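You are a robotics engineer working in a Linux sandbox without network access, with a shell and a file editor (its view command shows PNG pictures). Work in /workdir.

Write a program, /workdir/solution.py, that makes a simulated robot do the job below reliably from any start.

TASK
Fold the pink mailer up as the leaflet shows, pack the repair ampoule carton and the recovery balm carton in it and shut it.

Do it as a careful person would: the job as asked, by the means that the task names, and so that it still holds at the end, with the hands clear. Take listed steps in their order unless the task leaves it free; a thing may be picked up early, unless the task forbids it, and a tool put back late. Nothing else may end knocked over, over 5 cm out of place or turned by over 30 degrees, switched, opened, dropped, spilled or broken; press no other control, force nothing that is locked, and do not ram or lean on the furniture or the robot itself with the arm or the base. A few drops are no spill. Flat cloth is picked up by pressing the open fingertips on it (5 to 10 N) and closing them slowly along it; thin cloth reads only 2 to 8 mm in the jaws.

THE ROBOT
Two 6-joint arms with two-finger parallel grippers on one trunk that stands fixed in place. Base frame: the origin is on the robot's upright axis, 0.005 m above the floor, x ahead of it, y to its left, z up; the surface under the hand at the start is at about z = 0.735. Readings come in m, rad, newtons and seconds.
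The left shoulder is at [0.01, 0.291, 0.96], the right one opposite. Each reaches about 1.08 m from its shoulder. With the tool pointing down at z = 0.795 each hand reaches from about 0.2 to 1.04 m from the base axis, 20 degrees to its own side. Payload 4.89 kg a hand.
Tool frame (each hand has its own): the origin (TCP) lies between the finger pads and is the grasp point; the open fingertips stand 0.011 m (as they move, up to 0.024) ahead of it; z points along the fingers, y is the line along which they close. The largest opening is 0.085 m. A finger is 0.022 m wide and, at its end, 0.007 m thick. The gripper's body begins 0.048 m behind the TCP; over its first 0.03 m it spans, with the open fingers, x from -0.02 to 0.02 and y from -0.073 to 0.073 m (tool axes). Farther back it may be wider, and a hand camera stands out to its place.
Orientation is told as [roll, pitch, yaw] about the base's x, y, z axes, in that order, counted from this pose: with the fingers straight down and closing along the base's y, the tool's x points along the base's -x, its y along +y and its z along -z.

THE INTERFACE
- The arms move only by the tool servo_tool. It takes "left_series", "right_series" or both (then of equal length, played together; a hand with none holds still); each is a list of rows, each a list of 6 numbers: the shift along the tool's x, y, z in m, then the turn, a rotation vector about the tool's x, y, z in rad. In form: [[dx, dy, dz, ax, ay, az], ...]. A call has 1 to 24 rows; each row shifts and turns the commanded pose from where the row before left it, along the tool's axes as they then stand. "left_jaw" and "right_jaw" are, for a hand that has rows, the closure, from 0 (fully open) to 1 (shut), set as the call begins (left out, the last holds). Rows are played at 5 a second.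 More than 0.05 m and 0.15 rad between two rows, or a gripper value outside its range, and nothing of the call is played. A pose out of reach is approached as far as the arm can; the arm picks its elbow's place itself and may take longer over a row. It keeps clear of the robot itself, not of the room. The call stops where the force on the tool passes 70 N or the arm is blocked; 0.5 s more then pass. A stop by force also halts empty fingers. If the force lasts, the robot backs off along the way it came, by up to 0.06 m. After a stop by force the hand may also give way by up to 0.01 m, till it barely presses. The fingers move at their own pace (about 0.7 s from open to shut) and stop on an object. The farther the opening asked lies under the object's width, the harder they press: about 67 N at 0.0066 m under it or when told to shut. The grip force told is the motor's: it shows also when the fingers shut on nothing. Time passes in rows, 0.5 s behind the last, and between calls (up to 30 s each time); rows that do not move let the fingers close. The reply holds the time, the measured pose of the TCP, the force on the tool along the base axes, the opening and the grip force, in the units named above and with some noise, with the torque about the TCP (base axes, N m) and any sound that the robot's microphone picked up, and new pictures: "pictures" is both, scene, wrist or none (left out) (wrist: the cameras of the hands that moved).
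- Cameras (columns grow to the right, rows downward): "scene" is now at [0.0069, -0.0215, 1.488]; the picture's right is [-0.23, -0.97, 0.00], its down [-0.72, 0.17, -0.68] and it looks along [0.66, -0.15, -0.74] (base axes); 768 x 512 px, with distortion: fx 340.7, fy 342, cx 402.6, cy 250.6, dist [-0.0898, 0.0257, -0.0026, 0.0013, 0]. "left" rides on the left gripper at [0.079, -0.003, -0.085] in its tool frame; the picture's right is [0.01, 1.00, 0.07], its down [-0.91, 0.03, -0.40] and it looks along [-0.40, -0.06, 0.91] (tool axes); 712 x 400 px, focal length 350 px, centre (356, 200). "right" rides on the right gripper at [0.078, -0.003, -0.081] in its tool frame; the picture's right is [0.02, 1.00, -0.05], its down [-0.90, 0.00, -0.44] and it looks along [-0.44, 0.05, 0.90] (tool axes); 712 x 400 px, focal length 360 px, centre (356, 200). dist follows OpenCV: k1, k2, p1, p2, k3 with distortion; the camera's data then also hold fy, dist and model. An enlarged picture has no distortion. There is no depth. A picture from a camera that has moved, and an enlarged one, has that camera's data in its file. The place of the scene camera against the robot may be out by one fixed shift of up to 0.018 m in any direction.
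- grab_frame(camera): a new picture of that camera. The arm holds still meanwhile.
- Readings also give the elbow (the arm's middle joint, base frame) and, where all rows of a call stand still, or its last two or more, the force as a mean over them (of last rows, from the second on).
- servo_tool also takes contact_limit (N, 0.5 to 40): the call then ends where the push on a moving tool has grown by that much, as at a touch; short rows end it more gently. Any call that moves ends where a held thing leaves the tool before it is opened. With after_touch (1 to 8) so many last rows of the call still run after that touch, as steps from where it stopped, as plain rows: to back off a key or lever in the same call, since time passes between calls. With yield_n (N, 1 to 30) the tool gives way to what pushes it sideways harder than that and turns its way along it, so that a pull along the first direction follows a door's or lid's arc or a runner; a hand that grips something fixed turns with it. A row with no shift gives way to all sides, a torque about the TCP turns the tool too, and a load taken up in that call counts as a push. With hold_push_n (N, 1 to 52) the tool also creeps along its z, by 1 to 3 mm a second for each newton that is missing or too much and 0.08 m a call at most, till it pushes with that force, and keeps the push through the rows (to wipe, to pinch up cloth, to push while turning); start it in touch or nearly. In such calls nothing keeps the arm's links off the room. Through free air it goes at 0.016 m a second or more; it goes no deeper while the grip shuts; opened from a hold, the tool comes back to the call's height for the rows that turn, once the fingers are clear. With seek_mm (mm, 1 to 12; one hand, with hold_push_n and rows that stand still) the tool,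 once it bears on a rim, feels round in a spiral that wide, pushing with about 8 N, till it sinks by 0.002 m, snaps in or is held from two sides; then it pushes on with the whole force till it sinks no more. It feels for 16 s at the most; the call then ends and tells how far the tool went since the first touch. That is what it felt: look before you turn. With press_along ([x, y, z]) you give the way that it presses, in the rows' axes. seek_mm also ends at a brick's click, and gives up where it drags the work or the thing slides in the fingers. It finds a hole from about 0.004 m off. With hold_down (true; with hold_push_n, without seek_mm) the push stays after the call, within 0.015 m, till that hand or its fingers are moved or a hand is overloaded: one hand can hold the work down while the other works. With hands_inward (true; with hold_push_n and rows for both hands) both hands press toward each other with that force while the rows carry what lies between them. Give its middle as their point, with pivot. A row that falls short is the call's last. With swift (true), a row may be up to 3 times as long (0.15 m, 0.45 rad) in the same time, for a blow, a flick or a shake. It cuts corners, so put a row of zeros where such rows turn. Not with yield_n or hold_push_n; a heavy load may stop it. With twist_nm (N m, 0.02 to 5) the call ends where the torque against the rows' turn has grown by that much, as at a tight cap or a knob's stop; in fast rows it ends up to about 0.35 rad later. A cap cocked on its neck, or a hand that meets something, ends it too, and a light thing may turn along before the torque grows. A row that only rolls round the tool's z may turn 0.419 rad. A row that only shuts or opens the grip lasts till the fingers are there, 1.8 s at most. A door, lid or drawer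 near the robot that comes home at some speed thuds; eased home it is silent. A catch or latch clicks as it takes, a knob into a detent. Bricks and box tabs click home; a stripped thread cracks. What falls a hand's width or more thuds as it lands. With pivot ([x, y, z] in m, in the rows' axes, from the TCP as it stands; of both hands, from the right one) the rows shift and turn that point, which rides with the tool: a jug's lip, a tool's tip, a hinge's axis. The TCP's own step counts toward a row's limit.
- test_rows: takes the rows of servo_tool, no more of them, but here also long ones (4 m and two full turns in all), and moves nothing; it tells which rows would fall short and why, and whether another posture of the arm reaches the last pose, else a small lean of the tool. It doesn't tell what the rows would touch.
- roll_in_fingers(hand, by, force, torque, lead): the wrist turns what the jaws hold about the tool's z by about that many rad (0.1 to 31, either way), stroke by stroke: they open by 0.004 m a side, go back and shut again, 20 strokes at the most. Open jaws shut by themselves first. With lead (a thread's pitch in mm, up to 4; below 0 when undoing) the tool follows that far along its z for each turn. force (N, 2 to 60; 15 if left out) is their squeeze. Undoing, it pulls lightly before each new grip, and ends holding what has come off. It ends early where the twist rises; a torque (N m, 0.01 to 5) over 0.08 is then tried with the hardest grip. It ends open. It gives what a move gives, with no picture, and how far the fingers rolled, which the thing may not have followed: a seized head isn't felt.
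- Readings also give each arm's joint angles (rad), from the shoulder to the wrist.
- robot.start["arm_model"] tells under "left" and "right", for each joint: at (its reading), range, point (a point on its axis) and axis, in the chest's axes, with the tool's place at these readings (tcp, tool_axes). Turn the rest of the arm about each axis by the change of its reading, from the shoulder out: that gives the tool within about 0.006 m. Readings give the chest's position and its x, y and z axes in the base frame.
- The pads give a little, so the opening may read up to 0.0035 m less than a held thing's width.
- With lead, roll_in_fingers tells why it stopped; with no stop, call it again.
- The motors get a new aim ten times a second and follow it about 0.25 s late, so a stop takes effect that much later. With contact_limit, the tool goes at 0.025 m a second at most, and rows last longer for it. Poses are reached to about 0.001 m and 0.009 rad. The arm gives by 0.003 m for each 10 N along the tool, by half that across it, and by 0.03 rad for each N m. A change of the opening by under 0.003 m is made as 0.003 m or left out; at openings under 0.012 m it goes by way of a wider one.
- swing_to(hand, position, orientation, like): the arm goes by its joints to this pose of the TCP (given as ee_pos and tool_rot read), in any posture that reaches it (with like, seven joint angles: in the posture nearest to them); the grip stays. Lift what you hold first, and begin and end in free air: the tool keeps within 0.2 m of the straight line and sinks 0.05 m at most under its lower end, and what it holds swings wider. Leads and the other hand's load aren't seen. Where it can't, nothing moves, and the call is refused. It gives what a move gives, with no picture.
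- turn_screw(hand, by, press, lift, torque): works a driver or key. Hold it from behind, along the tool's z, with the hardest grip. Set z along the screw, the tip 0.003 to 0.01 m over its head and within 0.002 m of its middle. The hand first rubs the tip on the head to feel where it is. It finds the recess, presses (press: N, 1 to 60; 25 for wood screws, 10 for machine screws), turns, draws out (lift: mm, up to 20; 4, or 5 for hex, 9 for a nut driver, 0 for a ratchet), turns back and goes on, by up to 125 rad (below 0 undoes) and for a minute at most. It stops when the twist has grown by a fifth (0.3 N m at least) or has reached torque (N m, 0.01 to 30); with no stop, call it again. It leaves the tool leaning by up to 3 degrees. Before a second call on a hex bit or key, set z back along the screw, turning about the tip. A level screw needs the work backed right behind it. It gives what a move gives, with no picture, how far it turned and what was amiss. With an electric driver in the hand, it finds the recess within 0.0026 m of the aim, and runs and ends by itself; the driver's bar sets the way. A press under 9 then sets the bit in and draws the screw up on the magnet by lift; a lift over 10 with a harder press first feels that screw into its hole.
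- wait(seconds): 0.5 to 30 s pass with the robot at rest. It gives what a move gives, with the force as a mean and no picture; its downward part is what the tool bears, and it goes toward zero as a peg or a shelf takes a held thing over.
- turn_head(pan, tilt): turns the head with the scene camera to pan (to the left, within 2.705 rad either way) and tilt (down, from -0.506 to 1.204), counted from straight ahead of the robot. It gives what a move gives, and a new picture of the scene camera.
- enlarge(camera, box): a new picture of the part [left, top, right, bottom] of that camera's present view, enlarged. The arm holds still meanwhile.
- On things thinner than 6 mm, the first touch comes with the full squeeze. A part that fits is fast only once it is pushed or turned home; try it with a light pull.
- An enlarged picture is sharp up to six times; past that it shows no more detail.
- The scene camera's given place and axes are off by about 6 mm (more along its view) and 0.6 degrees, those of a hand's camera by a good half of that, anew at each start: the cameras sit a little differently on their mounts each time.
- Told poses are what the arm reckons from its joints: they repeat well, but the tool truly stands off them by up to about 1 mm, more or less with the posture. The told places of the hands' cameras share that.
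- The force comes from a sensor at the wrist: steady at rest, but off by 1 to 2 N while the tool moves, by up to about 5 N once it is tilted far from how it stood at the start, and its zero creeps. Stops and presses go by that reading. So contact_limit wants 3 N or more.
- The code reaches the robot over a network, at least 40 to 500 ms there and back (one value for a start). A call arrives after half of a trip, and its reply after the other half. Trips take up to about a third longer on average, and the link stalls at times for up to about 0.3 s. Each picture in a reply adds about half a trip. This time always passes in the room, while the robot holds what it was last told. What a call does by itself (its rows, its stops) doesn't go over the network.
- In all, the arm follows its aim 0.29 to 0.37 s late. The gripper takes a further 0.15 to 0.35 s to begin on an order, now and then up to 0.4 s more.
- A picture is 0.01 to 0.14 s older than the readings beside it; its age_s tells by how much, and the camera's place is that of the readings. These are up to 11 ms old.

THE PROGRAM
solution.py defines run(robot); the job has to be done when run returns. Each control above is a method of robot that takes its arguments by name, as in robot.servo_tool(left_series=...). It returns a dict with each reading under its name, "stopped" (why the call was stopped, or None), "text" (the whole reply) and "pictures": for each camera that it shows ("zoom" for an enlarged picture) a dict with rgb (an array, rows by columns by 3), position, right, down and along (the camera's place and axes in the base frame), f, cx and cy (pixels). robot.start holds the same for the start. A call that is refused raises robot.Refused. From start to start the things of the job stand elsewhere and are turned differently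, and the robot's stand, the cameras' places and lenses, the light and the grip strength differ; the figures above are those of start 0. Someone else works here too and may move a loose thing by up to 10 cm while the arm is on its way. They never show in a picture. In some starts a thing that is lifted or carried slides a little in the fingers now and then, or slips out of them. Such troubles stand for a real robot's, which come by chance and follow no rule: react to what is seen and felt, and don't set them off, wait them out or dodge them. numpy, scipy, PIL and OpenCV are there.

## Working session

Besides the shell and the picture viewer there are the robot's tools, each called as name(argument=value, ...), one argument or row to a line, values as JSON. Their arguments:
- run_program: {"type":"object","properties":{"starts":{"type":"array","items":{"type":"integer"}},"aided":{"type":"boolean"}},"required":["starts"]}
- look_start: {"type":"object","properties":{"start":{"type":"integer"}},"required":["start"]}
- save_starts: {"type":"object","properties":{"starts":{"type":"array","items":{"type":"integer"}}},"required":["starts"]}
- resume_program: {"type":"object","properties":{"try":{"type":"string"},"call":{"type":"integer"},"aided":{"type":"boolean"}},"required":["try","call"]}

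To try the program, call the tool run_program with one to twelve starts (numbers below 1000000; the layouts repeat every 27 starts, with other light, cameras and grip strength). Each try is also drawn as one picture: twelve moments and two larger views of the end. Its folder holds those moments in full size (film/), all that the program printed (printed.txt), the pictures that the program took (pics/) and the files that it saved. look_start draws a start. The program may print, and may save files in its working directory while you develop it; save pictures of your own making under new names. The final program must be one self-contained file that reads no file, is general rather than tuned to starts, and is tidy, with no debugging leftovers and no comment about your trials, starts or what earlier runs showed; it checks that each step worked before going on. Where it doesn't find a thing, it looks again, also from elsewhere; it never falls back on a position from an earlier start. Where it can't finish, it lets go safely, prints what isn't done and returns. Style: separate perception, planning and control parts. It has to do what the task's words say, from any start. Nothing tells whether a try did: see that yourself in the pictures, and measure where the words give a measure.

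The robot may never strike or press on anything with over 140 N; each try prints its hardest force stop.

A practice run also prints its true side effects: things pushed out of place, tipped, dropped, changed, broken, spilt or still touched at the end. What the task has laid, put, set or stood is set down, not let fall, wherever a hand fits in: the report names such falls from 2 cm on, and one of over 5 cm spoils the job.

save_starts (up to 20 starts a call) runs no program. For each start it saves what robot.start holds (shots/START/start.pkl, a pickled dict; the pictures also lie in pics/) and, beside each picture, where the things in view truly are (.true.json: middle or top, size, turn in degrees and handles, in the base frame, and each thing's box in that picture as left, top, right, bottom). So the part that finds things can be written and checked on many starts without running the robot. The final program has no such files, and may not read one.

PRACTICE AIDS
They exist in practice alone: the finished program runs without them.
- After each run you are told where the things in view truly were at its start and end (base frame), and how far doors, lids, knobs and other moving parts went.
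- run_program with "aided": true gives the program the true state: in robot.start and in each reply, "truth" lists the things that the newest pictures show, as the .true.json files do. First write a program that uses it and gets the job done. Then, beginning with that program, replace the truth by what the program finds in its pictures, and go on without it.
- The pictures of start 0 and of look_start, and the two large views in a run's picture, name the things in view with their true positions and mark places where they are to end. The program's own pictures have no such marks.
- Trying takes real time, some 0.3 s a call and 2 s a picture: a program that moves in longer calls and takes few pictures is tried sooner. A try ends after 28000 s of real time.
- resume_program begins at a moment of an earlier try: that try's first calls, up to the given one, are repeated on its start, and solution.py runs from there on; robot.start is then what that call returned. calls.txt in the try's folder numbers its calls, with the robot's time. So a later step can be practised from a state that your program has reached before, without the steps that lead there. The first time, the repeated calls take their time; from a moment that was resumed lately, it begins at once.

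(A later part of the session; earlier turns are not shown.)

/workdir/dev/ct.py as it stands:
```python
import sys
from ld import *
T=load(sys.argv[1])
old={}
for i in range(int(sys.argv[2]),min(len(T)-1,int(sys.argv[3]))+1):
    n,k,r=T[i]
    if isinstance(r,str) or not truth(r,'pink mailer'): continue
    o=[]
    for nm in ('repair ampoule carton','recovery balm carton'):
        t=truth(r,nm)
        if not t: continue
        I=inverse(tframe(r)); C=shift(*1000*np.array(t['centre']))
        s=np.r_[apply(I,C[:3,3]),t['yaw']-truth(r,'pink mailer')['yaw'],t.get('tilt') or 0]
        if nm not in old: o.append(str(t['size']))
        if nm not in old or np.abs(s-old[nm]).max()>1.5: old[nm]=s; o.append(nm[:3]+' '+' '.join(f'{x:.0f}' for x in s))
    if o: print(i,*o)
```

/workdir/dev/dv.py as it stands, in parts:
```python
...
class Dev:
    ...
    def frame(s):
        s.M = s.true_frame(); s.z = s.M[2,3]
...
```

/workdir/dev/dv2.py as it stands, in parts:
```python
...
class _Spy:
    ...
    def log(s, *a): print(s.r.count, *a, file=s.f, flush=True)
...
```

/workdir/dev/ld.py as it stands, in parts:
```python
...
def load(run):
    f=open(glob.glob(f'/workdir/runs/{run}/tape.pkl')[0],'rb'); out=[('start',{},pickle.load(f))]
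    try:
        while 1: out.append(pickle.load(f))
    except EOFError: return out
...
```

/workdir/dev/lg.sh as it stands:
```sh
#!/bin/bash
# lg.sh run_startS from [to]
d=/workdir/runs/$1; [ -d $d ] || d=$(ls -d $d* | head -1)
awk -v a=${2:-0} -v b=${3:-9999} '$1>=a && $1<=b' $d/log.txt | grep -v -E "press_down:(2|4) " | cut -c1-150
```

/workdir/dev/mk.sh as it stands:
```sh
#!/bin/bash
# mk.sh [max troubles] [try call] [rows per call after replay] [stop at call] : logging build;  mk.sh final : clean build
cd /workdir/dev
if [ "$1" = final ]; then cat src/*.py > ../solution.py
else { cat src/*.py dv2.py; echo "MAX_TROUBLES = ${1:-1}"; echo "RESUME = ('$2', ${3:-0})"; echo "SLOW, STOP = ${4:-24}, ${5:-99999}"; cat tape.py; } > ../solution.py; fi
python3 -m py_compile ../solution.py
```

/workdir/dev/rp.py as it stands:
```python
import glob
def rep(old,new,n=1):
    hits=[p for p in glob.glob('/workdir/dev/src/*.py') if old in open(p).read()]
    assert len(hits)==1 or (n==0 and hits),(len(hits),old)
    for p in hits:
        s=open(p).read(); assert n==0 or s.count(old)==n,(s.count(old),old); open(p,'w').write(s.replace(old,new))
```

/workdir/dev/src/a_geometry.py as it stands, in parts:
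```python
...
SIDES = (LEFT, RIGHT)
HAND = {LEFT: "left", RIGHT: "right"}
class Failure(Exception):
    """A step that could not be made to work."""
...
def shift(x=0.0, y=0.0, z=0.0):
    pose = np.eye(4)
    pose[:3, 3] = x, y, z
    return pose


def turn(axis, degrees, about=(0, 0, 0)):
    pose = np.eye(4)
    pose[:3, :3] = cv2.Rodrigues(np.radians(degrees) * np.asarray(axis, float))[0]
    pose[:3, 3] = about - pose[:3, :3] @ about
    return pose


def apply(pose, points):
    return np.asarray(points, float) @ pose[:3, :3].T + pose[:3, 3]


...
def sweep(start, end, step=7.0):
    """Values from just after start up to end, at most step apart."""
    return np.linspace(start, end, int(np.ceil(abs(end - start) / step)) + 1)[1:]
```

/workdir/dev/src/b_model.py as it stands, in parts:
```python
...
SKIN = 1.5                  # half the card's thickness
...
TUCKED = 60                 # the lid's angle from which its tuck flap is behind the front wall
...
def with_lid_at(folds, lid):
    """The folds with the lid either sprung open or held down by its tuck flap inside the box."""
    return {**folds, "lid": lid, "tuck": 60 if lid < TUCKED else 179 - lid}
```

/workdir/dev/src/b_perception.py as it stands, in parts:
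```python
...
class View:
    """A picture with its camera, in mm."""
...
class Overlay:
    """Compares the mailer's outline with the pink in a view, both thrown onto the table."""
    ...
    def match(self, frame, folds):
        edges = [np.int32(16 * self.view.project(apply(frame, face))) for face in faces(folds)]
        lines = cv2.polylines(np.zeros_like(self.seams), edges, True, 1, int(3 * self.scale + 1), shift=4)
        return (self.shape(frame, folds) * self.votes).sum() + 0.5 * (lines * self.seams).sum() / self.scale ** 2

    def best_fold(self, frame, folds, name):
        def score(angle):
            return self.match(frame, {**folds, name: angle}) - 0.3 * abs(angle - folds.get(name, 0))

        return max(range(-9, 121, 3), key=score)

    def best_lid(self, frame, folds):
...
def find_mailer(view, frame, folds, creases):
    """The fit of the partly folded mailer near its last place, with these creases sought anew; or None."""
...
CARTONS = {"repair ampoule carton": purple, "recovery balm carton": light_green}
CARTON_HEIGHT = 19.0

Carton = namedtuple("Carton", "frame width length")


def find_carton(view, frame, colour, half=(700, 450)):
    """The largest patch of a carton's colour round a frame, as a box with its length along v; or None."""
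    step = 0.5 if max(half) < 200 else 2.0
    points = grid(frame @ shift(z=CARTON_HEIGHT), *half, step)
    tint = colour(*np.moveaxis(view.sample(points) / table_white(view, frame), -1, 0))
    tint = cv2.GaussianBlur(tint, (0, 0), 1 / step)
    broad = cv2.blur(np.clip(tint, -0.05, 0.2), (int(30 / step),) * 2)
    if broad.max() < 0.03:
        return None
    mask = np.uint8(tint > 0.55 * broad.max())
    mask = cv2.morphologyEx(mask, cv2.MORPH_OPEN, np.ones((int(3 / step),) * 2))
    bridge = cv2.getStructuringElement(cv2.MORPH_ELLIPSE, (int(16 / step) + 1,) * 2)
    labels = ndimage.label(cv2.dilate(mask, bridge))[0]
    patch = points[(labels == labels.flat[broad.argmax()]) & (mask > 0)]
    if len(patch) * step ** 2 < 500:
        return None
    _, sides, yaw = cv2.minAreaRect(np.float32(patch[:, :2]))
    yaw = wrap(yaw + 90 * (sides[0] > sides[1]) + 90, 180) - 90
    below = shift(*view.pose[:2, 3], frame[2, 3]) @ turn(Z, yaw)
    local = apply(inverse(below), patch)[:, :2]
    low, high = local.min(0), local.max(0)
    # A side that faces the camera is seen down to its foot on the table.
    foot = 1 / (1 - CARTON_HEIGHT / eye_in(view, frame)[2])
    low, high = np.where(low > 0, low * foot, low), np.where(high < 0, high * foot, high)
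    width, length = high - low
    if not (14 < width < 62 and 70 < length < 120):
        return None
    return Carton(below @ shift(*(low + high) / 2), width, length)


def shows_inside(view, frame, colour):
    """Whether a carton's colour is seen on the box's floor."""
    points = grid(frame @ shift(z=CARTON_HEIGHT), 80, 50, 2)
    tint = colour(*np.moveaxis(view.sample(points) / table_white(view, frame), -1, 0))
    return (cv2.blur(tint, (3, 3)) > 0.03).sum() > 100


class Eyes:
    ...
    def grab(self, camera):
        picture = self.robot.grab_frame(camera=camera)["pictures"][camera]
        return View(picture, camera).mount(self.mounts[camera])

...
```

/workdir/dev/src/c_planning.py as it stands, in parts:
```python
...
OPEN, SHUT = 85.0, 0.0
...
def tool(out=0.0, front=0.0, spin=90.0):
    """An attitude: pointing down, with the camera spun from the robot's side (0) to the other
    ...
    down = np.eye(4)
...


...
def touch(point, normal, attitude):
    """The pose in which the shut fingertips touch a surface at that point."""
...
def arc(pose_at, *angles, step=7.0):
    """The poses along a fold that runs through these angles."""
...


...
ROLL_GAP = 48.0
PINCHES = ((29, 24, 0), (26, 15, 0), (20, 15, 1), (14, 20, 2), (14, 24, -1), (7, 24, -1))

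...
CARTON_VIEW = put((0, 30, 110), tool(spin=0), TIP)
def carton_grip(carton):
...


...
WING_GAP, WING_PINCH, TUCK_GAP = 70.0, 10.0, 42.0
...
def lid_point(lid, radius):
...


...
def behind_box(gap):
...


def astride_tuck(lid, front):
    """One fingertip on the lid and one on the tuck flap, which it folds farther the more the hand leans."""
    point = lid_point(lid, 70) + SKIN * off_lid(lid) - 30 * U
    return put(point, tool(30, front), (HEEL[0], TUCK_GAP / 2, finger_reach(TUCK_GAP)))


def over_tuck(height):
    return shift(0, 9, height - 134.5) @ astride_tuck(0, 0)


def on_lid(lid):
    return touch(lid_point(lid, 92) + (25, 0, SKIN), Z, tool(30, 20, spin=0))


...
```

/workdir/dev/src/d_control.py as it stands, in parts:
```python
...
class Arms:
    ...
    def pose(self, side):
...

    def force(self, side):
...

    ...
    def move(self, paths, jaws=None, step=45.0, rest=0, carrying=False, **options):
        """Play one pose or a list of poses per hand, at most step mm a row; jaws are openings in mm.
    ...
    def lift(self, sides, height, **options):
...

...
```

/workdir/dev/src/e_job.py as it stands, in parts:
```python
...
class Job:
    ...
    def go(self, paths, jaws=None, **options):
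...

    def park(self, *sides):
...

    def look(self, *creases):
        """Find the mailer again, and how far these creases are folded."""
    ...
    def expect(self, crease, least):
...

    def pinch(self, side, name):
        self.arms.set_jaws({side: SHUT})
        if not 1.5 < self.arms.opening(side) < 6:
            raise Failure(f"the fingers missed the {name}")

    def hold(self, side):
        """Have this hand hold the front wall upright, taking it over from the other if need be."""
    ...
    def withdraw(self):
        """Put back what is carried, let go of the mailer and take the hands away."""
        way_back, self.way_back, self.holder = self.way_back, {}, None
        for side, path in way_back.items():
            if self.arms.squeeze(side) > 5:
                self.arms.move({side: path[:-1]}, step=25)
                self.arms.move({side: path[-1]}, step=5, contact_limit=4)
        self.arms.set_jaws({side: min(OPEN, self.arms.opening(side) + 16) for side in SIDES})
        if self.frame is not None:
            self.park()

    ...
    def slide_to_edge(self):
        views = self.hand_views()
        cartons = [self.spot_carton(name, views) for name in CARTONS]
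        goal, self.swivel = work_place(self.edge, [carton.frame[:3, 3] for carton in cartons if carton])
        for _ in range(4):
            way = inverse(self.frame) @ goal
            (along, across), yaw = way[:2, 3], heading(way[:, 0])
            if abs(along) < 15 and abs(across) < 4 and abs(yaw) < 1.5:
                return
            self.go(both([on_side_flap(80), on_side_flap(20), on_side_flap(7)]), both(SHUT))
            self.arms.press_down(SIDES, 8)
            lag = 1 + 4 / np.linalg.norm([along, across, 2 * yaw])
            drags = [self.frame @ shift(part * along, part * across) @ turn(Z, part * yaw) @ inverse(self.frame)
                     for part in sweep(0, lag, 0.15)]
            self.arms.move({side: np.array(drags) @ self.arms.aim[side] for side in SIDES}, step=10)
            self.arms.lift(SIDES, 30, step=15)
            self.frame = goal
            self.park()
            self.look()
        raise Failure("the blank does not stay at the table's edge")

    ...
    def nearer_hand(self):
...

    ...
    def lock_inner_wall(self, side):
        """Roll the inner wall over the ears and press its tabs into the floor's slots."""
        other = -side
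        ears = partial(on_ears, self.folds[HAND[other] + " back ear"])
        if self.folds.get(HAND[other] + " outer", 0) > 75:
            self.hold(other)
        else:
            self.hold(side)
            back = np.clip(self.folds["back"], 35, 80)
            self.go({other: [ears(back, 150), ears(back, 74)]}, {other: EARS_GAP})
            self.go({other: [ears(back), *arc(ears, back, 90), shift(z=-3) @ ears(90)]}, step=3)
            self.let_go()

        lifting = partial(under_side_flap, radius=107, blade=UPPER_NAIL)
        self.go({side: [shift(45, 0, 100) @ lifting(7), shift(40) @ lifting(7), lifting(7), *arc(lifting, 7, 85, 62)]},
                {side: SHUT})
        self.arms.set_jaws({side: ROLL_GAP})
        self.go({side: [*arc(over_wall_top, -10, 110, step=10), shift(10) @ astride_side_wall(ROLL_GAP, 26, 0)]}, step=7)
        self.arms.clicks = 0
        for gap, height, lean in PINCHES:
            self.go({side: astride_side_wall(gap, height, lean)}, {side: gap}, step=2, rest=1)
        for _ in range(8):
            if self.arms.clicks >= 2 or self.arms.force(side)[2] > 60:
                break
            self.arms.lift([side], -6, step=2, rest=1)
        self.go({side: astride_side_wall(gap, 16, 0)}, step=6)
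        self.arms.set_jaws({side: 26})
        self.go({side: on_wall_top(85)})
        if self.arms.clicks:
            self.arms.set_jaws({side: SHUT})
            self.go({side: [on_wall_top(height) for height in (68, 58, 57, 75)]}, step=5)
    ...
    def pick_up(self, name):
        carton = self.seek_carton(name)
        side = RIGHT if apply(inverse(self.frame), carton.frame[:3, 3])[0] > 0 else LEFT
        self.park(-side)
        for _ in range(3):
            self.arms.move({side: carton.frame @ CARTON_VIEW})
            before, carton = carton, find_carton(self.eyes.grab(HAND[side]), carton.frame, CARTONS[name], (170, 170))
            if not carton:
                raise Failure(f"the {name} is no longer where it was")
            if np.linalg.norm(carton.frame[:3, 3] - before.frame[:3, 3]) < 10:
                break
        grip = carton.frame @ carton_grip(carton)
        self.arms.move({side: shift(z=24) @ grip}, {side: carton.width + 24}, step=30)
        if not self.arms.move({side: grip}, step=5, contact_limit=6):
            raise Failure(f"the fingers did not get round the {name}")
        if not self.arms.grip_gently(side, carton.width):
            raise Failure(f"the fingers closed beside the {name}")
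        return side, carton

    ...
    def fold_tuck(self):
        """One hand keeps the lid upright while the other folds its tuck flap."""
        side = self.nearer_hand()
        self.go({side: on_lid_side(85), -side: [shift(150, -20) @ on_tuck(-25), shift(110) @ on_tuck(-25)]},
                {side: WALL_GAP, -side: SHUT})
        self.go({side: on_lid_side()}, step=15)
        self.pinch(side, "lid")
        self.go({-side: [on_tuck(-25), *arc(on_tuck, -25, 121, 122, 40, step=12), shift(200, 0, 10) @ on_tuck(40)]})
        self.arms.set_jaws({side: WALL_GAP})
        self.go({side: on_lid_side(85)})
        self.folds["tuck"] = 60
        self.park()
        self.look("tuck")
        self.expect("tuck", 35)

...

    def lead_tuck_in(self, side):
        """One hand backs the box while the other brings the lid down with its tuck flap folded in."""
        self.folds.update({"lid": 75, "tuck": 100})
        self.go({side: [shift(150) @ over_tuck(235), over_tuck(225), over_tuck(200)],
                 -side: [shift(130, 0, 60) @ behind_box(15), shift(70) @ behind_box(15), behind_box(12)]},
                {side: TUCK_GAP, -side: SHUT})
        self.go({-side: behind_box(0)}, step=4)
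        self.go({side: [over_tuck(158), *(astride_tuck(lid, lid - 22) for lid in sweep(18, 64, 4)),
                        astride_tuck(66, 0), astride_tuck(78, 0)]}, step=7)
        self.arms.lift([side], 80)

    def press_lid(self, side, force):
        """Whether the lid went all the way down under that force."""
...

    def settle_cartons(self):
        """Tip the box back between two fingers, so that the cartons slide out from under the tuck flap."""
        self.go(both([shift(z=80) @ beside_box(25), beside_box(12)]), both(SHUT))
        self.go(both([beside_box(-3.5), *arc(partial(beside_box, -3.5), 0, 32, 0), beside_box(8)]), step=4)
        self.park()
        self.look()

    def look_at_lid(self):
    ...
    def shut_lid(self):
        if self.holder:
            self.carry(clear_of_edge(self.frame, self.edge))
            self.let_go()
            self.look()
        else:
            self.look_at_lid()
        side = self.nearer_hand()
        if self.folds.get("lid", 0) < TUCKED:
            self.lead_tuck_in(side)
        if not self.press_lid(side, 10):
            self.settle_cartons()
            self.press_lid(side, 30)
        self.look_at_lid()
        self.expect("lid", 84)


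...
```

```bash
cd /workdir/dev; cat > t.py <<'EOF'
from rp import rep
rep('''        def score(angle):
            return self.match(frame, {**folds, name: angle}) - 0.3 * abs(angle - folds.get(name, 0))

        return max(range(-9, 121, 3), key=score)''','''        def score(angle):
            return self.match(frame, {**folds, name: angle}) - 0.3 * abs(angle - expected)

        expected = folds.get(name, 0)
        return max(np.arange(-9, np.clip(expected + 28, 76, 121), 3), key=score)''')
rep("(14, 20, 2), (14, 24, -1), (7, 24, -1))", "(14.2, 20, 2), (11.1, 24, -1), (8, 24, -1))")
rep("self.arms.force(side)[2] > 60:", "self.arms.force(side)[2] > 54:")
rep('''        if self.folds.get(HAND[other] + " outer", 0) > 75:
            self.hold(other)''','''        if self.is_locked(other):
            self.hold(other)''')
rep('''    def pinch(self, side, name):''','''    def is_locked(self, side):
        return self.folds.get(HAND[side] + " outer", 0) >= 75

    def pinch(self, side, name):''')
rep('''        way_back, self.way_back, self.holder = self.way_back, {}, None
''','''        if self.holder and not any(map(self.is_locked, SIDES)):
            self.folds["front"] = 60
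        way_back, self.way_back, self.holder = self.way_back, {}, None
''')
rep('''        for _ in range(3):
            self.arms.move({side: carton.frame @ CARTON_VIEW})
            before, carton = carton, find_carton(self.eyes.grab(HAND[side]), carton.frame, CARTONS[name], (170, 170))
            if not carton:
                raise Failure(f"the {name} is no longer where it was")
            if np.linalg.norm(carton.frame[:3, 3] - before.frame[:3, 3]) < 10:
                break
        grip = carton.frame @ carton_grip(carton)
        self.arms.move({side: shift(z=24) @ grip}, {side: carton.width + 24}, step=30)
        if not''','''        for _ in range(4):
            self.arms.move({side: carton.frame @ CARTON_VIEW}, {side: OPEN})
            before, carton = carton, find_carton(self.eyes.grab(HAND[side]), carton.frame, CARTONS[name], NEARBY)
            if not carton:
                raise Failure(f"the {name} is no longer where it was")
            if coincide(carton, before, 10):
                grip = carton.frame @ carton_grip(carton)
                self.arms.move({side: shift(z=24) @ grip}, {side: carton.width + 24}, step=30)
                if coincide(carton, find_carton(self.eyes.grab(HAND[side]), carton.frame, CARTONS[name], NEARBY), 6):
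                    break
        else:
            raise Failure(f"the {name} does not stay under the hand")
        if not''')
rep('''def shows_inside(''','''def coincide(carton, other, tolerance):
    """Whether another sighting has the carton's ends in the same places."""
    ends = np.outer((-0.5, 0.5), carton.length * V)
    return other is not None and np.abs(apply(carton.frame, ends) - apply(other.frame, ends)).max() < tolerance


def shows_inside(''')
rep("CARTON_HEIGHT = 19.0\n", "CARTON_HEIGHT = 19.0\nNEARBY, WHOLE_TABLE = (170, 170), (700, 450)\n")
rep("colour, half=(700, 450)):", "colour, half=WHOLE_TABLE):")
rep("step = 0.5 if max(half) < 200 else 2.0", "step = 0.5 if half == NEARBY else 2.0")

s=open('src/e_job.py').read()
a=s.index("    def lead_tuck_in"); b=s.index("    def settle_cartons")
s=s[:a]+'''    def press_lid(self, force):
        """One hand backs the box while the other brings the lid down with its tuck flap folded in.

        Returns whether the lid went all the way under that force.
        """
        side, lid = self.nearer_hand(), max(self.folds.get("lid", 0), 0)
        if lid < TUCKED:
            lead = [over_tuck(lid, 215), over_tuck(lid, 200), over_tuck(lid, 158),
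                    *(astride_tuck(angle, angle - 22) for angle in sweep(max(lid - 4, 18), 64, 4))]
        else:
            lead = [astride_tuck(40), astride_tuck(50)]
        self.folds = with_lid_at(self.folds, 90)
        self.go({side: [shift(150, 0, 25) @ lead[0], shift(z=15) @ lead[0], lead[1]],
                 -side: [shift(130, 0, 60) @ behind_box(15), shift(70) @ behind_box(15), behind_box(12)]},
                {side: TUCK_GAP, -side: SHUT})
        self.go({-side: behind_box(0)}, step=4)
        self.go({side: [*lead[2:], astride_tuck(66)]}, step=7, rest=1)
        if self.go({side: arc(astride_tuck, 66, 111, step=3)}, contact_limit=force):
            raise Failure("the fingers missed the lid")
        short = self.arms.pose(side)[2, 3] - (self.frame @ astride_tuck(90))[2, 3]
        self.arms.lift([side], 30, step=2)
        self.go({-side: [behind_box(15), shift(70) @ behind_box(15)]})
        self.park()
        self.look()
        return short < 4

'''+s[b:]
a=s.index("        side = self.nearer_hand()\n        if self.folds.get(\"lid\", 0) < TUCKED"); b=s.index("        self.look_at_lid()\n        self.expect(\"lid\"")
s=s[:a]+'''        if not self.press_lid(10):
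            self.settle_cartons()
            self.look_at_lid()
            self.press_lid(30)
'''+s[b:]
open('src/e_job.py','w').write(s)
rep('''def astride_tuck(lid, front):''','''def astride_tuck(lid, front=0.0):''')
rep('''def over_tuck(height):
    return shift(0, 9, height - 134.5) @ astride_tuck(0, 0)


def on_lid(lid):
    return touch(lid_point(lid, 92) + (25, 0, SKIN), Z, tool(30, 20, spin=0))
''','''def over_tuck(lid, height):
    return turn(U, lid, lid_point(lid, 0)) @ shift(0, 9, height - 134.5) @ astride_tuck(0)
''')
EOF
python3 t.py; ./mk.sh 1; cat > t.py <<'EOF'
from ld import *
import pickle
f=open('/workdir/runs/049_start1/looks.pkl','rb'); L=[]
try:
    while 1: L.append(pickle.load(f))
except EOFError: pass
d,fr,fo,cr=L[-1]; v=View.__new__(View); v.__dict__.update(d); v.rgb=np.float32(v.rgb)
print(find_mailer(v,fr,fo,cr).folds)
o=Overlay(v,fr); print([(a,round(o.match(fr,{**fo,'front':a}))) for a in range(0,121,10)])
EOF
python3 t.py
```

```text
{'back': np.float64(59.413083954975306), 'left wing': np.float64(-1.7086393531677215), 'lid': np.float64(0.22519831548452096), 'right wing': np.float64(-1.6046681899299802), 'tuck': np.float64(4.788797494525947), 'front': np.float64(50.269937247272495)}
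[(0, 7641), (10, 7801), (20, 7937), (30, 8168), (40, 8364), (50, 8577), (60, 8534), (70, 8564), (80, 8554), (90, 8553), (100, 8583), (110, 8596), (120, 8600)]
```

```bash
cd /workdir/dev; cat > t.py <<'EOF'
from rp import rep
rep('''        angle = 90 if self.holder else self.folds.get("front", 0)
''','''        angle = 90 if self.holder or self.is_locked(*SIDES) else min(self.folds.get("front", 0), FRONT_WALL_REST)
''')
rep('''    def is_locked(self, side):
        return self.folds.get(HAND[side] + " outer", 0) >= 75
''','''    def is_locked(self, *sides):
        return any(self.folds.get(HAND[side] + " outer", 0) >= 75 for side in sides)
''')
rep('''        if self.holder and not any(map(self.is_locked, SIDES)):
            self.folds["front"] = 60''','''        if self.holder and not self.is_locked(*SIDES):
            self.folds["front"] = FRONT_WALL_REST''')
rep("WALL_GAP = 30.0\n","WALL_GAP = 30.0\nFRONT_WALL_REST = 58        # the most that it keeps of its fold when let go\n")
EOF
python3 t.py; ./mk.sh 1
```

```text
(no output)
```

run_program(
  starts=[1,2,11,4],
  aided=true,
)

```text
start 1: the program ran to its end; ended at 755 s after 341 calls; force stops 0; side effects: none; picture: runs/050_start1/film.png
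truly, at the start (base frame, m): pink mailer middle [0.778, 0.111, 0.744], turned -73.0 degrees; repair ampoule carton middle [0.782, 0.454, 0.752], turned -56.0 degrees; pink mailer inside top [0.782, 0.112, 0.745], turned -73.0 degrees; recovery balm carton middle [0.91, -0.185, 0.752], turned -84.0 degrees; pink mailer left front ear middle [0.666, 0.193, 0.744], turned to -0.0 degrees (shut 90.0, open 0.0); pink mailer left inner wall middle [0.724, 0.294, 0.744], turned to 0.0 degrees (shut 90.0, open 0.0); pink mailer left wall top middle [0.734, 0.262, 0.744], turned to 0.0 degrees (shut 90.0, open 0.0); pink mailer left outer wall middle [0.744, 0.228, 0.744], turned to -0.0 degrees (shut 90.0, open 0.0); pink mailer front wall middle [0.697, 0.086, 0.744], turned to 0.0 degrees (shut 90.0, open 0.0)
truly, at the end (base frame, m): pink mailer middle [0.729, 0.065, 0.744], turned -81.0 degrees; recovery balm carton middle [0.736, 0.034, 0.755], turned -81.0 degrees; pink mailer right wall top middle [0.744, -0.021, 0.807], turned to 85.4 degrees (shut 90.0, open 0.0); pink mailer left wall top middle [0.715, 0.152, 0.807], turned to 89.2 degrees (shut 90.0, open 0.0); pink mailer right outer wall middle [0.744, -0.025, 0.775], turned to 89.6 degrees (shut 90.0, open 0.0); pink mailer left front ear middle [0.685, 0.147, 0.774], turned to 89.5 degrees (shut 90.0, open 0.0); pink mailer right lid wing middle [0.74, -0.011, 0.791], turned to 95.4 degrees (shut 90.0, open 0.0); pink mailer left outer wall middle [0.714, 0.155, 0.775], turned to 89.6 degrees (shut 90.0, open 0.0); pink mailer left lid wing middle [0.715, 0.141, 0.791], turned to 95.8 degrees (shut 90.0, open 0.0); pink mailer right inner wall middle [0.743, -0.018, 0.776], turned to 94.0 degrees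 (shut 90.0, open 0.0); pink mailer left inner wall middle [0.716, 0.148, 0.776], turned to 90.2 degrees (shut 90.0, open 0.0); pink mailer lid middle [0.73, 0.065, 0.814], turned to 81.5 degrees (shut 90.0, open 0.0); pink mailer tuck flap middle [0.679, 0.057, 0.793], turned to 97.1 degrees (shut 90.0, open 0.0); pink mailer front wall middle [0.676, 0.056, 0.775], turned to 89.5 degrees (shut 90.0, open 0.0); blue plug middle [1.024, -0.312, 0.749], turned 100.0 degrees; pink mailer back wall middle [0.782, 0.074, 0.775], turned to 90.8 degrees (shut 90.0, open 0.0)
truly, parts that move: pink mailer left front ear turns from 90 (shut) to 0 (open) degrees: -0 at the start, -0 to 142.5 on the way, 89.5 at the end; pink mailer left inner wall turns from 90 (shut) to 0 (open) degrees: 0 at the start, 0 to 109.3 on the way, 90.2 at the end; pink mailer left wall top turns from 90 (shut) to 0 (open) degrees: 0 at the start, 0 to 98.1 on the way, 89.2 at the end; pink mailer left outer wall turns from 90 (shut) to 0 (open) degrees: -0 at the start, -0 to 91.8 on the way, 89.6 at the end; pink mailer front wall turns from 90 (shut) to 0 (open) degrees: 0 at the start, -3.2 to 90.1 on the way, 89.5 at the end; pink mailer right wall top turns from 90 (shut) to 0 (open) degrees: 0 at the start, 0 to 98.8 on the way, 85.4 at the end; pink mailer right outer wall turns from 90 (shut) to 0 (open) degrees: -0 at the start, -0 to 92.3 on the way, 89.6 at the end; pink mailer right inner wall turns from 90 (shut) to 0 (open) degrees: 0 at the start, 0 to 108.1 on the way, 94 at the end
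Trouble trying to pack the recovery balm carton: a move stopped in row 12 (right hand): the held thing left the tool; the commanded pose is now the measured one
at call 239
The mailer is folded, packed and shut.

start 2: the program ran to its end; ended at 684 s after 339 calls; force stops 0; side effects: care balm broken; picture: runs/050_start2/film.png
truly, at the start (base frame, m): pink mailer middle [0.715, -0.109, 0.75], turned -99.0 degrees; repair ampoule carton middle [0.79, 0.272, 0.758], turned -100.0 degrees; pink mailer inside top [0.719, -0.11, 0.752], turned -99.0 degrees; recovery balm carton middle [0.767, -0.42, 0.758], turned -106.0 degrees; pink mailer right inner wall middle [0.685, -0.298, 0.75], turned to 0.0 degrees (shut 90.0, open 0.0); pink mailer right wall top middle [0.69, -0.264, 0.75], turned to 0.0 degrees (shut 90.0, open 0.0); pink mailer right front ear middle [0.614, -0.206, 0.75], turned to -0.0 degrees (shut 90.0, open 0.0); pink mailer left front ear middle [0.649, 0.014, 0.75], turned to -0.0 degrees (shut 90.0, open 0.0); pink mailer left inner wall middle [0.745, 0.08, 0.75], turned to 0.0 degrees (shut 90.0, open 0.0); pink mailer right outer wall middle [0.696, -0.23, 0.75], turned to -0.0 degrees (shut 90.0, open 0.0); pink mailer left wall top middle [0.739, 0.047, 0.75], turned to 0.0 degrees (shut 90.0, open 0.0); pink mailer left outer wall middle [0.734, 0.012, 0.75], turned to -0.0 degrees (shut 90.0, open 0.0); pink mailer front wall middle [0.631, -0.096, 0.75], turned to 0.0 degrees (shut 90.0, open 0.0); pink mailer right back ear middle [0.781, -0.232, 0.75], turned to 0.0 degrees (shut 90.0, open 0.0); pink mailer left back ear middle [0.815, -0.012, 0.75], turned to 0.0 degrees (shut 90.0, open 0.0); blue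 plug middle [0.796, -0.555, 0.756], turned -77.0 degrees
truly, at the end (base frame, m): pink mailer middle [0.659, 0.001, 0.75], turned -95.0 degrees; repair ampoule carton middle [0.671, 0.033, 0.761], turned -95.0 degrees; pink mailer inside top [0.663, 0.001, 0.752], turned -95.0 degrees; pink mailer right wall top middle [0.652, -0.087, 0.814], turned to 89.7 degrees (shut 90.0, open 0.0); pink mailer left wall top middle [0.666, 0.088, 0.813], turned to 93.4 degrees (shut 90.0, open 0.0); pink mailer right front ear middle [0.621, -0.084, 0.781], turned to 89.5 degrees (shut 90.0, open 0.0); pink mailer right outer wall middle [0.652, -0.09, 0.782], turned to 89.6 degrees (shut 90.0, open 0.0); pink mailer left outer wall middle [0.666, 0.092, 0.782], turned to 89.6 degrees (shut 90.0, open 0.0); pink mailer right inner wall middle [0.652, -0.083, 0.783], turned to 89.6 degrees (shut 90.0, open 0.0); pink mailer left inner wall middle [0.666, 0.085, 0.782], turned to 86.0 degrees (shut 90.0, open 0.0); pink mailer left lid wing middle [0.666, 0.078, 0.788], turned to 95.9 degrees (shut 90.0, open 0.0); pink mailer right lid wing middle [0.654, -0.075, 0.788], turned to 98.2 degrees (shut 90.0, open 0.0); pink mailer right back ear middle [0.681, -0.089, 0.78], turned to 89.5 degrees (shut 90.0, open 0.0); pink mailer lid middle [0.659, 0.001, 0.811], turned to 91.5 degrees (shut 90.0, open 0.0); pink mailer front wall middle [0.605, 0.005, 0.782], turned to 89.4 degrees (shut 90.0, open 0.0); pink mailer tuck flap middle [0.608, 0.005, 0.781], turned to 88.1 degrees (shut 90.0, open 0.0)
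truly, parts that move: pink mailer right inner wall turns from 90 (shut) to 0 (open) degrees: 0 at the start, 0 to 109.6 on the way, 89.6 at the end; pink mailer right wall top turns from 90 (shut) to 0 (open) degrees: 0 at the start, 0 to 98.6 on the way, 89.7 at the end; pink mailer right front ear turns from 90 (shut) to 0 (open) degrees: -0 at the start, -0 to 145 on the way, 89.5 at the end; pink mailer left front ear turns from 90 (shut) to 0 (open) degrees: -0 at the start, -0 to 141.2 on the way, 89.5 at the end; pink mailer left inner wall turns from 90 (shut) to 0 (open) degrees: 0 at the start, 0 to 105.9 on the way, 86 at the end; pink mailer right outer wall turns from 90 (shut) to 0 (open) degrees: -0 at the start, -0.1 to 92 on the way, 89.6 at the end; pink mailer left wall top turns from 90 (shut) to 0 (open) degrees: 0 at the start, 0 to 98.4 on the way, 93.4 at the end; pink mailer left outer wall turns from 90 (shut) to 0 (open) degrees: -0 at the start, -0 to 93 on the way, 89.6 at the end
Trouble trying to pack the recovery balm carton: a move stopped in row 7 (right hand): the held thing left the tool; the commanded pose is now the measured one
at call 233
The mailer is folded, packed and shut.

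start 11: the program ran to its end; ended at 673 s after 305 calls; force stops 0; side effects: none; picture: runs/050_start11/film.png
truly, at the start (base frame, m): pink mailer middle [0.668, 0.162, 0.75], turned -51.0 degrees; repair ampoule carton middle [0.653, 0.434, 0.758], turned -43.0 degrees; pink mailer inside top [0.671, 0.165, 0.752], turned -51.0 degrees; recovery balm carton middle [0.777, -0.161, 0.758], turned -92.0 degrees; pink mailer left inner wall middle [0.547, 0.311, 0.75], turned to 0.0 degrees (shut 90.0, open 0.0); pink mailer right front ear middle [0.673, 0.023, 0.75], turned to -0.0 degrees (shut 90.0, open 0.0); pink mailer left wall top middle [0.568, 0.284, 0.75], turned to 0.0 degrees (shut 90.0, open 0.0); pink mailer left outer wall middle [0.59, 0.257, 0.75], turned to -0.0 degrees (shut 90.0, open 0.0); pink mailer right inner wall middle [0.788, 0.014, 0.75], turned to 0.0 degrees (shut 90.0, open 0.0); pink mailer right wall top middle [0.767, 0.04, 0.75], turned to 0.0 degrees (shut 90.0, open 0.0); pink mailer left front ear middle [0.532, 0.196, 0.75], turned to -0.0 degrees (shut 90.0, open 0.0); pink mailer left back ear middle [0.663, 0.302, 0.75], turned to 0.0 degrees (shut 90.0, open 0.0); pink mailer right outer wall middle [0.745, 0.067, 0.75], turned to -0.0 degrees (shut 90.0, open 0.0); pink mailer front wall middle [0.601, 0.109, 0.75], turned to 0.0 degrees (shut 90.0, open 0.0); pink mailer left lid wing middle [0.734, 0.349, 0.75], turned to 0.0 degrees (shut 90.0, open 0.0); pink mailer back wall middle [0.734, 0.216, 0.75], turned to -0.0 degrees (shut 90.0, open 0.0)
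truly, at the end (base frame, m): pink mailer middle [0.641, 0.103, 0.75], turned -91.0 degrees; pink mailer right wall top middle [0.64, 0.016, 0.813], turned to 93.0 degrees (shut 90.0, open 0.0); pink mailer left wall top middle [0.643, 0.191, 0.813], turned to 93.5 degrees (shut 90.0, open 0.0); pink mailer right front ear middle [0.609, 0.016, 0.781], turned to 89.5 degrees (shut 90.0, open 0.0); pink mailer right outer wall middle [0.64, 0.012, 0.782], turned to 89.6 degrees (shut 90.0, open 0.0); pink mailer left outer wall middle [0.643, 0.194, 0.782], turned to 89.6 degrees (shut 90.0, open 0.0); pink mailer right inner wall middle [0.64, 0.019, 0.782], turned to 86.3 degrees (shut 90.0, open 0.0); pink mailer right lid wing middle [0.641, 0.026, 0.789], turned to 95.5 degrees (shut 90.0, open 0.0); pink mailer left inner wall middle [0.643, 0.187, 0.782], turned to 85.9 degrees (shut 90.0, open 0.0); pink mailer left lid wing middle [0.644, 0.181, 0.789], turned to 94.0 degrees (shut 90.0, open 0.0); pink mailer lid middle [0.642, 0.103, 0.812], turned to 90.8 degrees (shut 90.0, open 0.0); pink mailer tuck flap middle [0.59, 0.104, 0.782], turned to 88.8 degrees (shut 90.0, open 0.0); pink mailer front wall middle [0.587, 0.104, 0.781], turned to 89.5 degrees (shut 90.0, open 0.0); pink mailer back wall middle [0.695, 0.102, 0.782], turned to 90.9 degrees (shut 90.0, open 0.0); blue plug middle [0.944, -0.335, 0.755], turned 97.0 degrees; yellow plug middle [0.965, -0.314, 0.755], turned 99.0 degrees
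truly, parts that move: pink mailer left inner wall turns from 90 (shut) to 0 (open) degrees: 0 at the start, 0 to 106.7 on the way, 85.9 at the end; pink mailer right front ear turns from 90 (shut) to 0 (open) degrees: -0 at the start, -0 to 145.6 on the way, 89.5 at the end; pink mailer left wall top turns from 90 (shut) to 0 (open) degrees: 0 at the start, 0 to 98.3 on the way, 93.5 at the end; pink mailer left outer wall turns from 90 (shut) to 0 (open) degrees: -0 at the start, -0.1 to 92.5 on the way, 89.6 at the end; pink mailer right inner wall turns from 90 (shut) to 0 (open) degrees: 0 at the start, 0 to 105.4 on the way, 86.3 at the end; pink mailer right wall top turns from 90 (shut) to 0 (open) degrees: 0 at the start, 0 to 99.1 on the way, 93 at the end; pink mailer left front ear turns from 90 (shut) to 0 (open) degrees: -0 at the start, -0 to 143.4 on the way, 89.5 at the end; pink mailer left back ear turns from 90 (shut) to 0 (open) degrees: 0 at the start, 0 to 141.5 on the way, 89.5 at the end
The mailer is folded, packed and shut.

start 4: the program ran to its end; ended at 512 s after 248 calls; force stops 0; side effects: none; picture: runs/050_start4/film.png
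truly, at the start (base frame, m): pink mailer middle [0.746, 0.05, 0.739], turned -59.0 degrees; repair ampoule carton middle [0.75, 0.353, 0.747], turned -88.0 degrees; pink mailer inside top [0.75, 0.052, 0.741], turned -59.0 degrees; recovery balm carton middle [0.768, -0.346, 0.747], turned -55.0 degrees; pink mailer left inner wall middle [0.648, 0.215, 0.739], turned to 0.0 degrees (shut 90.0, open 0.0); pink mailer left wall top middle [0.666, 0.185, 0.739], turned to 0.0 degrees (shut 90.0, open 0.0); pink mailer left outer wall middle [0.684, 0.155, 0.739], turned to -0.0 degrees (shut 90.0, open 0.0); pink mailer left back ear middle [0.762, 0.189, 0.739], turned to 0.0 degrees (shut 90.0, open 0.0); pink mailer left lid wing middle [0.84, 0.225, 0.739], turned to 0.0 degrees (shut 90.0, open 0.0); pink mailer left front ear middle [0.617, 0.103, 0.739], turned to -0.0 degrees (shut 90.0, open 0.0); pink mailer right front ear middle [0.731, -0.089, 0.739], turned to -0.0 degrees (shut 90.0, open 0.0); pink mailer front wall middle [0.673, 0.006, 0.739], turned to 0.0 degrees (shut 90.0, open 0.0); pink mailer back wall middle [0.82, 0.094, 0.739], turned to -0.0 degrees (shut 90.0, open 0.0); pink mailer lid middle [0.892, 0.137, 0.739], turned to -0.0 degrees (shut 90.0, open 0.0); pink mailer right outer wall middle [0.809, -0.055, 0.739], turned to -0.0 degrees (shut 90.0, open 0.0); pink mailer right wall top middle [0.827, -0.085, 0.739], turned to 0.0 degrees (shut 90.0, open 0.0)
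truly, at the end (base frame, m): pink mailer middle [0.682, 0.001, 0.739], turned -89.0 degrees; repair ampoule carton middle [0.689, 0.034, 0.75], turned -89.0 degrees; pink mailer inside top [0.686, 0.001, 0.741], turned -89.0 degrees; recovery balm carton middle [0.768, -0.346, 0.747], turned -55.0 degrees; blue plug middle [0.88, -0.487, 0.745], turned 88.0 degrees; yellow plug middle [0.905, -0.47, 0.745], turned 88.0 degrees; red plug middle [0.93, -0.454, 0.745], turned -79.0 degrees; blue plug middle [0.881, -0.513, 0.745], turned 86.0 degrees; green plug middle [0.955, -0.437, 0.745], turned -86.0 degrees; yellow plug middle [0.906, -0.528, 0.745], turned -68.0 degrees; pink mailer left lid wing middle [0.737, 0.104, 0.855], turned to 0.1 degrees (shut 90.0, open 0.0); pink mailer right lid wing middle [0.74, -0.102, 0.855], turned to -1.5 degrees (shut 90.0, open 0.0); pink mailer left wall top middle [0.681, 0.088, 0.802], turned to 92.8 degrees (shut 90.0, open 0.0); pink mailer right back ear middle [0.713, -0.087, 0.77], turned to 89.5 degrees (shut 90.0, open 0.0); pink mailer right outer wall middle [0.683, -0.091, 0.771], turned to 89.6 degrees (shut 90.0, open 0.0); pink mailer right wall top middle [0.682, -0.087, 0.802], turned to 93.3 degrees (shut 90.0, open 0.0)
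truly, parts that move: pink mailer left inner wall turns from 90 (shut) to 0 (open) degrees: 0 at the start, 0 to 99.9 on the way, 86.5 at the end; pink mailer left wall top turns from 90 (shut) to 0 (open) degrees: 0 at the start, 0 to 98.4 on the way, 92.8 at the end; pink mailer left outer wall turns from 90 (shut) to 0 (open) degrees: -0 at the start, -0.1 to 92.9 on the way, 89.6 at the end; pink mailer left back ear turns from 90 (shut) to 0 (open) degrees: 0 at the start, 0 to 141 on the way, 89.5 at the end; pink mailer left lid wing turns from 90 (shut) to 0 (open) degrees: 0 at the start, 0 to 7.9 on the way, 0.1 at the end; pink mailer left front ear turns from 90 (shut) to 0 (open) degrees: -0 at the start, -0 to 143.9 on the way, 89.5 at the end; pink mailer right front ear turns from 90 (shut) to 0 (open) degrees: -0 at the start, -0 to 143.8 on the way, 89.5 at the end; pink mailer front wall turns from 90 (shut) to 0 (open) degrees: 0 at the start, -3 to 90.4 on the way, 90 at the end
Trouble trying to pack the recovery balm carton: the recovery balm carton does not stay under the hand
at call 225
Trouble trying to pack the recovery balm carton: the recovery balm carton does not stay under the hand
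at call 248
```

```bash
cd /workdir/dev; cp -r src old/src_050; ./lg.sh 050_start1 226 242; python3 ct.py 050_start1 225 290;  ./lg.sh 050_start1 326 345; echo; ./lg.sh 050_start2 218 236; grep -n "crack" ../runs/050_start2/log.txt;  python3 ct.py 050_start2 218 270
```

```text
226 grip_gently:4 r0,0,0 w42  @0,-1,1 y0.2 
227 grip_gently:4 r0,0,0 w50  @0,-1,1 y0.2 
228 grip_gently:4 r0,0,0 w47  @0,-1,1 y0.2 
229 grip_gently:4 r0,0,0 w44  @0,-1,1 y0.2 
230 grip_gently:4 r1,0,0 w42  @0,-1,1 y0.2 
231 grip_gently:4 r0,0,0 w49  @0,-1,1 y0.2 
232 grip_gently:4 r0,0,0 w46  @0,-1,1 y0.2 
233 grip_gently:4 r0,0,0 w43  @0,-1,1 y0.2 
234 grip_gently:4 r0,0,3 w42  @0,-1,1 y0.2 
235 grip_gently:4 r0,0,0 w48  @0,-1,1 y0.2 
236 grip_gently:4 r0,0,0 w45  @0,-1,1 y0.2 
237 grip_gently:4 r1,0,0 w42  @0,-1,1 y0.2 
238 grip_gently:4 r0,0,0 w42  @0,-1,1 y0.2 
239 pack:15 r1,0,0 w37  @0,-1,1 y0.5 !STOP row 12 (right hand): the held thing left the tool; the comm
239 TROUBLE a move stopped in row 12 (right hand): the held thing left the tool; the commanded pose is now the measured one
240 withdraw:9 l1,0,1 w85 r1,0,0 w53  @0,-1,1 y0.5 
241 park:6 l1,0,2 w85 r1,-1,-1 w53  @0,-1,1 y0.2 
242 LOOK back:88 front:89  @0,-1,1 y0.2
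225 [0.049, 0.096, 0.019] rep -32 4 13 1 0 [0.042, 0.101, 0.019] rec 286 128 10 -5 0
239 rec 233 -28 10 -4 0
273 rec 33 -5 88 0 13
274 rec 32 2 87 -1 13
275 rec 32 2 17 -1 12
276 rec 32 2 13 -1 0
285 rec 34 1 13 -2 0
326 carry:2 l1,1,3 w3  @0,0,1 y0.8 
327 let_go:3 l0,1,3 w30  @0,0,1 y0.8 
328 park:6 l1,0,1 w30  @0,1,1 y0.0 
329 LOOK   @-1,0,1 y0.5
330 press_lid:12 l1,0,3 w42 r2,-1,0 w0  @0,0,1 y0.4 
331 press_lid:15 r2,0,0 w0  @0,0,1 y0.4 
332 press_lid:16 l1,2,4 w43 BW=91 L=58 TF=125 @0,-7,1 y-0.5 
333 press_lid:16 l1,0,3 w42 L=61 TF=106 @2,-6,1 y-1.4 
334 press_lid:17 l0,0,4 w42 L=91 TF=89 @3,-6,1 y-1.4 !STOP row 12 (left hand): the force on the tool changed by as muc
335 press_lid:20 l1,0,2 w42 L=82 TF=97 @3,-6,1 y-1.1 
336 press_lid:21 r1,0,-1 w0  @3,-6,1 y-1.1 
337 park:6 l1,0,1 w42 r1,0,0 w0  @3,-6,1 y-1.5 
338 LOOK lid:70 tuck:109  @0,0,1 y0.1
339 look_at_lid:2 l0,1,4 w85  @0,0,1 y0.7 
341 park:6 l1,0,1 w85  @0,0,1 y0.1 
341 LOOK LID 84 true None

218 grip_gently:4 r0,0,1 w47  @1,-1,-1 y0.4 
219 grip_gently:4 r0,0,1 w43  @1,-1,-1 y0.4 
220 grip_gently:4 r0,0,1 w40  @1,-1,-1 y0.4 
221 grip_gently:4 r-1,0,1 w48  @1,-1,-1 y0.4 
222 grip_gently:4 r0,0,1 w45  @1,-1,-1 y0.4 
223 grip_gently:4 r-1,0,0 w42  @1,-1,-1 y0.4 
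224 grip_gently:4 r0,0,1 w39  @1,-1,-1 y0.4 
225 grip_gently:4 r0,0,1 w47  @1,-1,-1 y0.4 
226 grip_gently:4 r0,0,1 w44  @1,-1,-1 y0.4 
227 grip_gently:4 r0,0,1 w40  @1,-1,-1 y0.4 
228 grip_gently:4 r-1,0,1 w38  @1,-1,-1 y0.4 
229 grip_gently:4 r0,0,0 w46  @1,-1,-1 y0.4 
230 grip_gently:4 r0,0,1 w43  @1,-1,-1 y0.4 
231 grip_gently:4 r0,0,1 w40  @1,-1,-1 y0.4 
232 grip_gently:4 r0,0,1 w37  @1,-1,-1 y0.4 
233 pack:15 r-1,-1,3 w36  @1,-1,-1 y0.4 !STOP row 7 (right hand): the held thing left the tool; the comma
233 TROUBLE a move stopped in row 7 (right hand): the held thing left the tool; the commanded pose is now the measured one
234 withdraw:9 l0,1,0 w85 r0,0,1 w52  @1,-1,-1 y0.4 
235 park:6 l0,1,0 w85 r0,0,0 w52  @1,-1,-1 y0.4 
236 LOOK back:88 front:88  @1,-1,-1 y0.4
237:262 grip_gently:4 r-1,0,1 w45  @1,-1,-1 y0.4 !heard: crack
218 [0.043, 0.084, 0.018] rep -34 9 13 0 0 [0.038, 0.09, 0.019] rec 410 151 10 -11 0
233 rec 370 111 10 -11 0
```

```bash
cd /workdir/dev; cat > gr.py <<'EOF'
import sys
from ld import *
for run in sys.argv[1:]:
    T=load(run); print('==',run); L={int(l.split()[0]):l.split()[1] for l in open(f'/workdir/runs/{run}/log.txt') if ':' in l.split()[1]}
    for i,(n,k,r) in enumerate(T):
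        if L.get(i,'').startswith(('grip_g','pack','pick_up')):
            h='left' if 'left_series' in k else 'right'
            j=k.get(h+'_jaw'); a='' if j is None else '%.1f>'%(85*(1-j))
            if L[i].startswith('grip_g'):
                if r[h+'_grasp_force']>1 or 'crack' in r['text']: print(f"{i}:{a}{1000*r[h+'_width']:.1f}/{r[h+'_grasp_force']:.1f}"+('CRACK' if 'crack' in r['text'] else ''),end=' ')
            elif L[i].startswith('pack'): print(f"| {L[i][4:]} {1000*r[h+'_width']:.1f}/{r[h+'_grasp_force']:.1f} z{r[h+'_force'][2]:.1f}"+('CRACK' if 'crack' in r['text'] else ''),end=' ')
            elif j: print(f"\n{i} {h} est {85*(1-j)-24:.1f} z{r[h+'_force'][2]:.1f}",end=' ')
    print()
EOF
python3 gr.py 049_start2 050_start1 050_start2 050_start11 050_start4; ./mk.sh 1 050_start1 331 1 368
```

```text
== 049_start2

182 left est 41.8 z0.6 195:41.8>42.9/4.0 199:40.3>42.3/15.1 | :15 42.3/16.2 z0.6 | :16 42.3/15.6 z0.4 | :17 42.3/16.3 z1.2 | :21 48.9/0.0 z1.0 | :22 48.9/0.0 z0.4 
217 right est 37.8 z0.4 234:36.3>37.5/8.1 | :15 37.5/7.8 z0.5 | :16 37.5/8.1 z0.9 | :17 37.5/8.2 z1.8 | :21 44.1/0.1 z1.7 | :22 44.1/0.1 z0.7 
== 050_start1

175 left est 48.5 z0.6 193:47.0>49.1/3.1 196:48.6>49.6/1.1 197:45.5>49.1/9.6 | :15 49.1/10.0 z-0.6 | :16 49.1/10.5 z-0.8 | :17 49.1/10.3 z1.6 | :21 55.2/0.1 z-0.4 | :22 55.2/0.0 z-1.3 
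212 right est 42.6 z-0.4 230:41.1>42.4/1.8 234:39.6>42.0/6.5 238:38.1>42.0/10.2 | :15 37.2/0.1 z-0.4 
250 right est 42.0 z-0.3 268:40.5>42.4/4.1 272:39.0>42.0/8.7 | :15 42.0/8.8 z-0.5 | :16 42.0/7.6 z-1.3 | :17 42.0/8.4 z0.2 | :21 48.3/0.0 z-0.1 | :22 48.3/0.1 z-0.3 
== 050_start2

182 left est 41.7 z0.8 196:41.7>42.9/7.2 | :15 42.9/7.4 z0.8 | :16 42.9/7.4 z0.0 | :17 42.9/7.5 z1.1 | :21 49.2/0.1 z1.3 | :22 49.2/0.0 z0.4 
214 right est 37.5 z0.2 228:37.5>38.1/2.7 232:36.0>37.2/24.1 | :15 36.3/0.3 z2.7 
244 right est 36.4 z0.7 262:34.9>44.7/2.8CRACK 266:33.4>33.9/2.1 270:31.9>33.6/9.4 | :15 33.6/9.8 z0.8 | :16 33.6/9.6 z0.7 | :17 33.6/10.0 z1.7 | :21 39.9/0.1 z1.6 | :22 39.9/0.1 z0.4 
== 050_start11

185 left est 42.9 z0.9 199:42.9>44.0/5.1 203:41.4>43.6/16.4 | :15 43.6/16.8 z-0.7 | :16 43.6/16.6 z-0.9 | :17 43.6/16.2 z-1.1 | :21 50.0/0.1 z-0.9 | :22 50.0/0.0 z-0.7 
218 right est 38.0 z0.2 236:36.5>38.0/9.8 | :15 38.0/9.5 z0.1 | :16 38.0/9.6 z-0.1 | :17 38.0/10.1 z1.1 | :21 44.4/0.1 z0.5 | :22 44.4/0.1 z0.3 
== 050_start4

183 left est 43.5 z-0.2 197:43.5>44.9/10.6 | :15 44.9/10.6 z-1.2 | :16 44.9/10.6 z-0.7 | :17 44.9/10.6 z0.0 | :21 51.5/0.0 z-0.1 | :22 51.5/0.0 z-0.5 
212 right est 41.1 z1.3 
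216 right est 41.0 z1.3 
220 right est 41.0 z0.9 
224 right est 41.0 z1.6 
235 right est 41.4 z1.3 
239 right est 41.5 z0.8 
243 right est 41.5 z0.0 
247 right est 41.0 z0.5 
```

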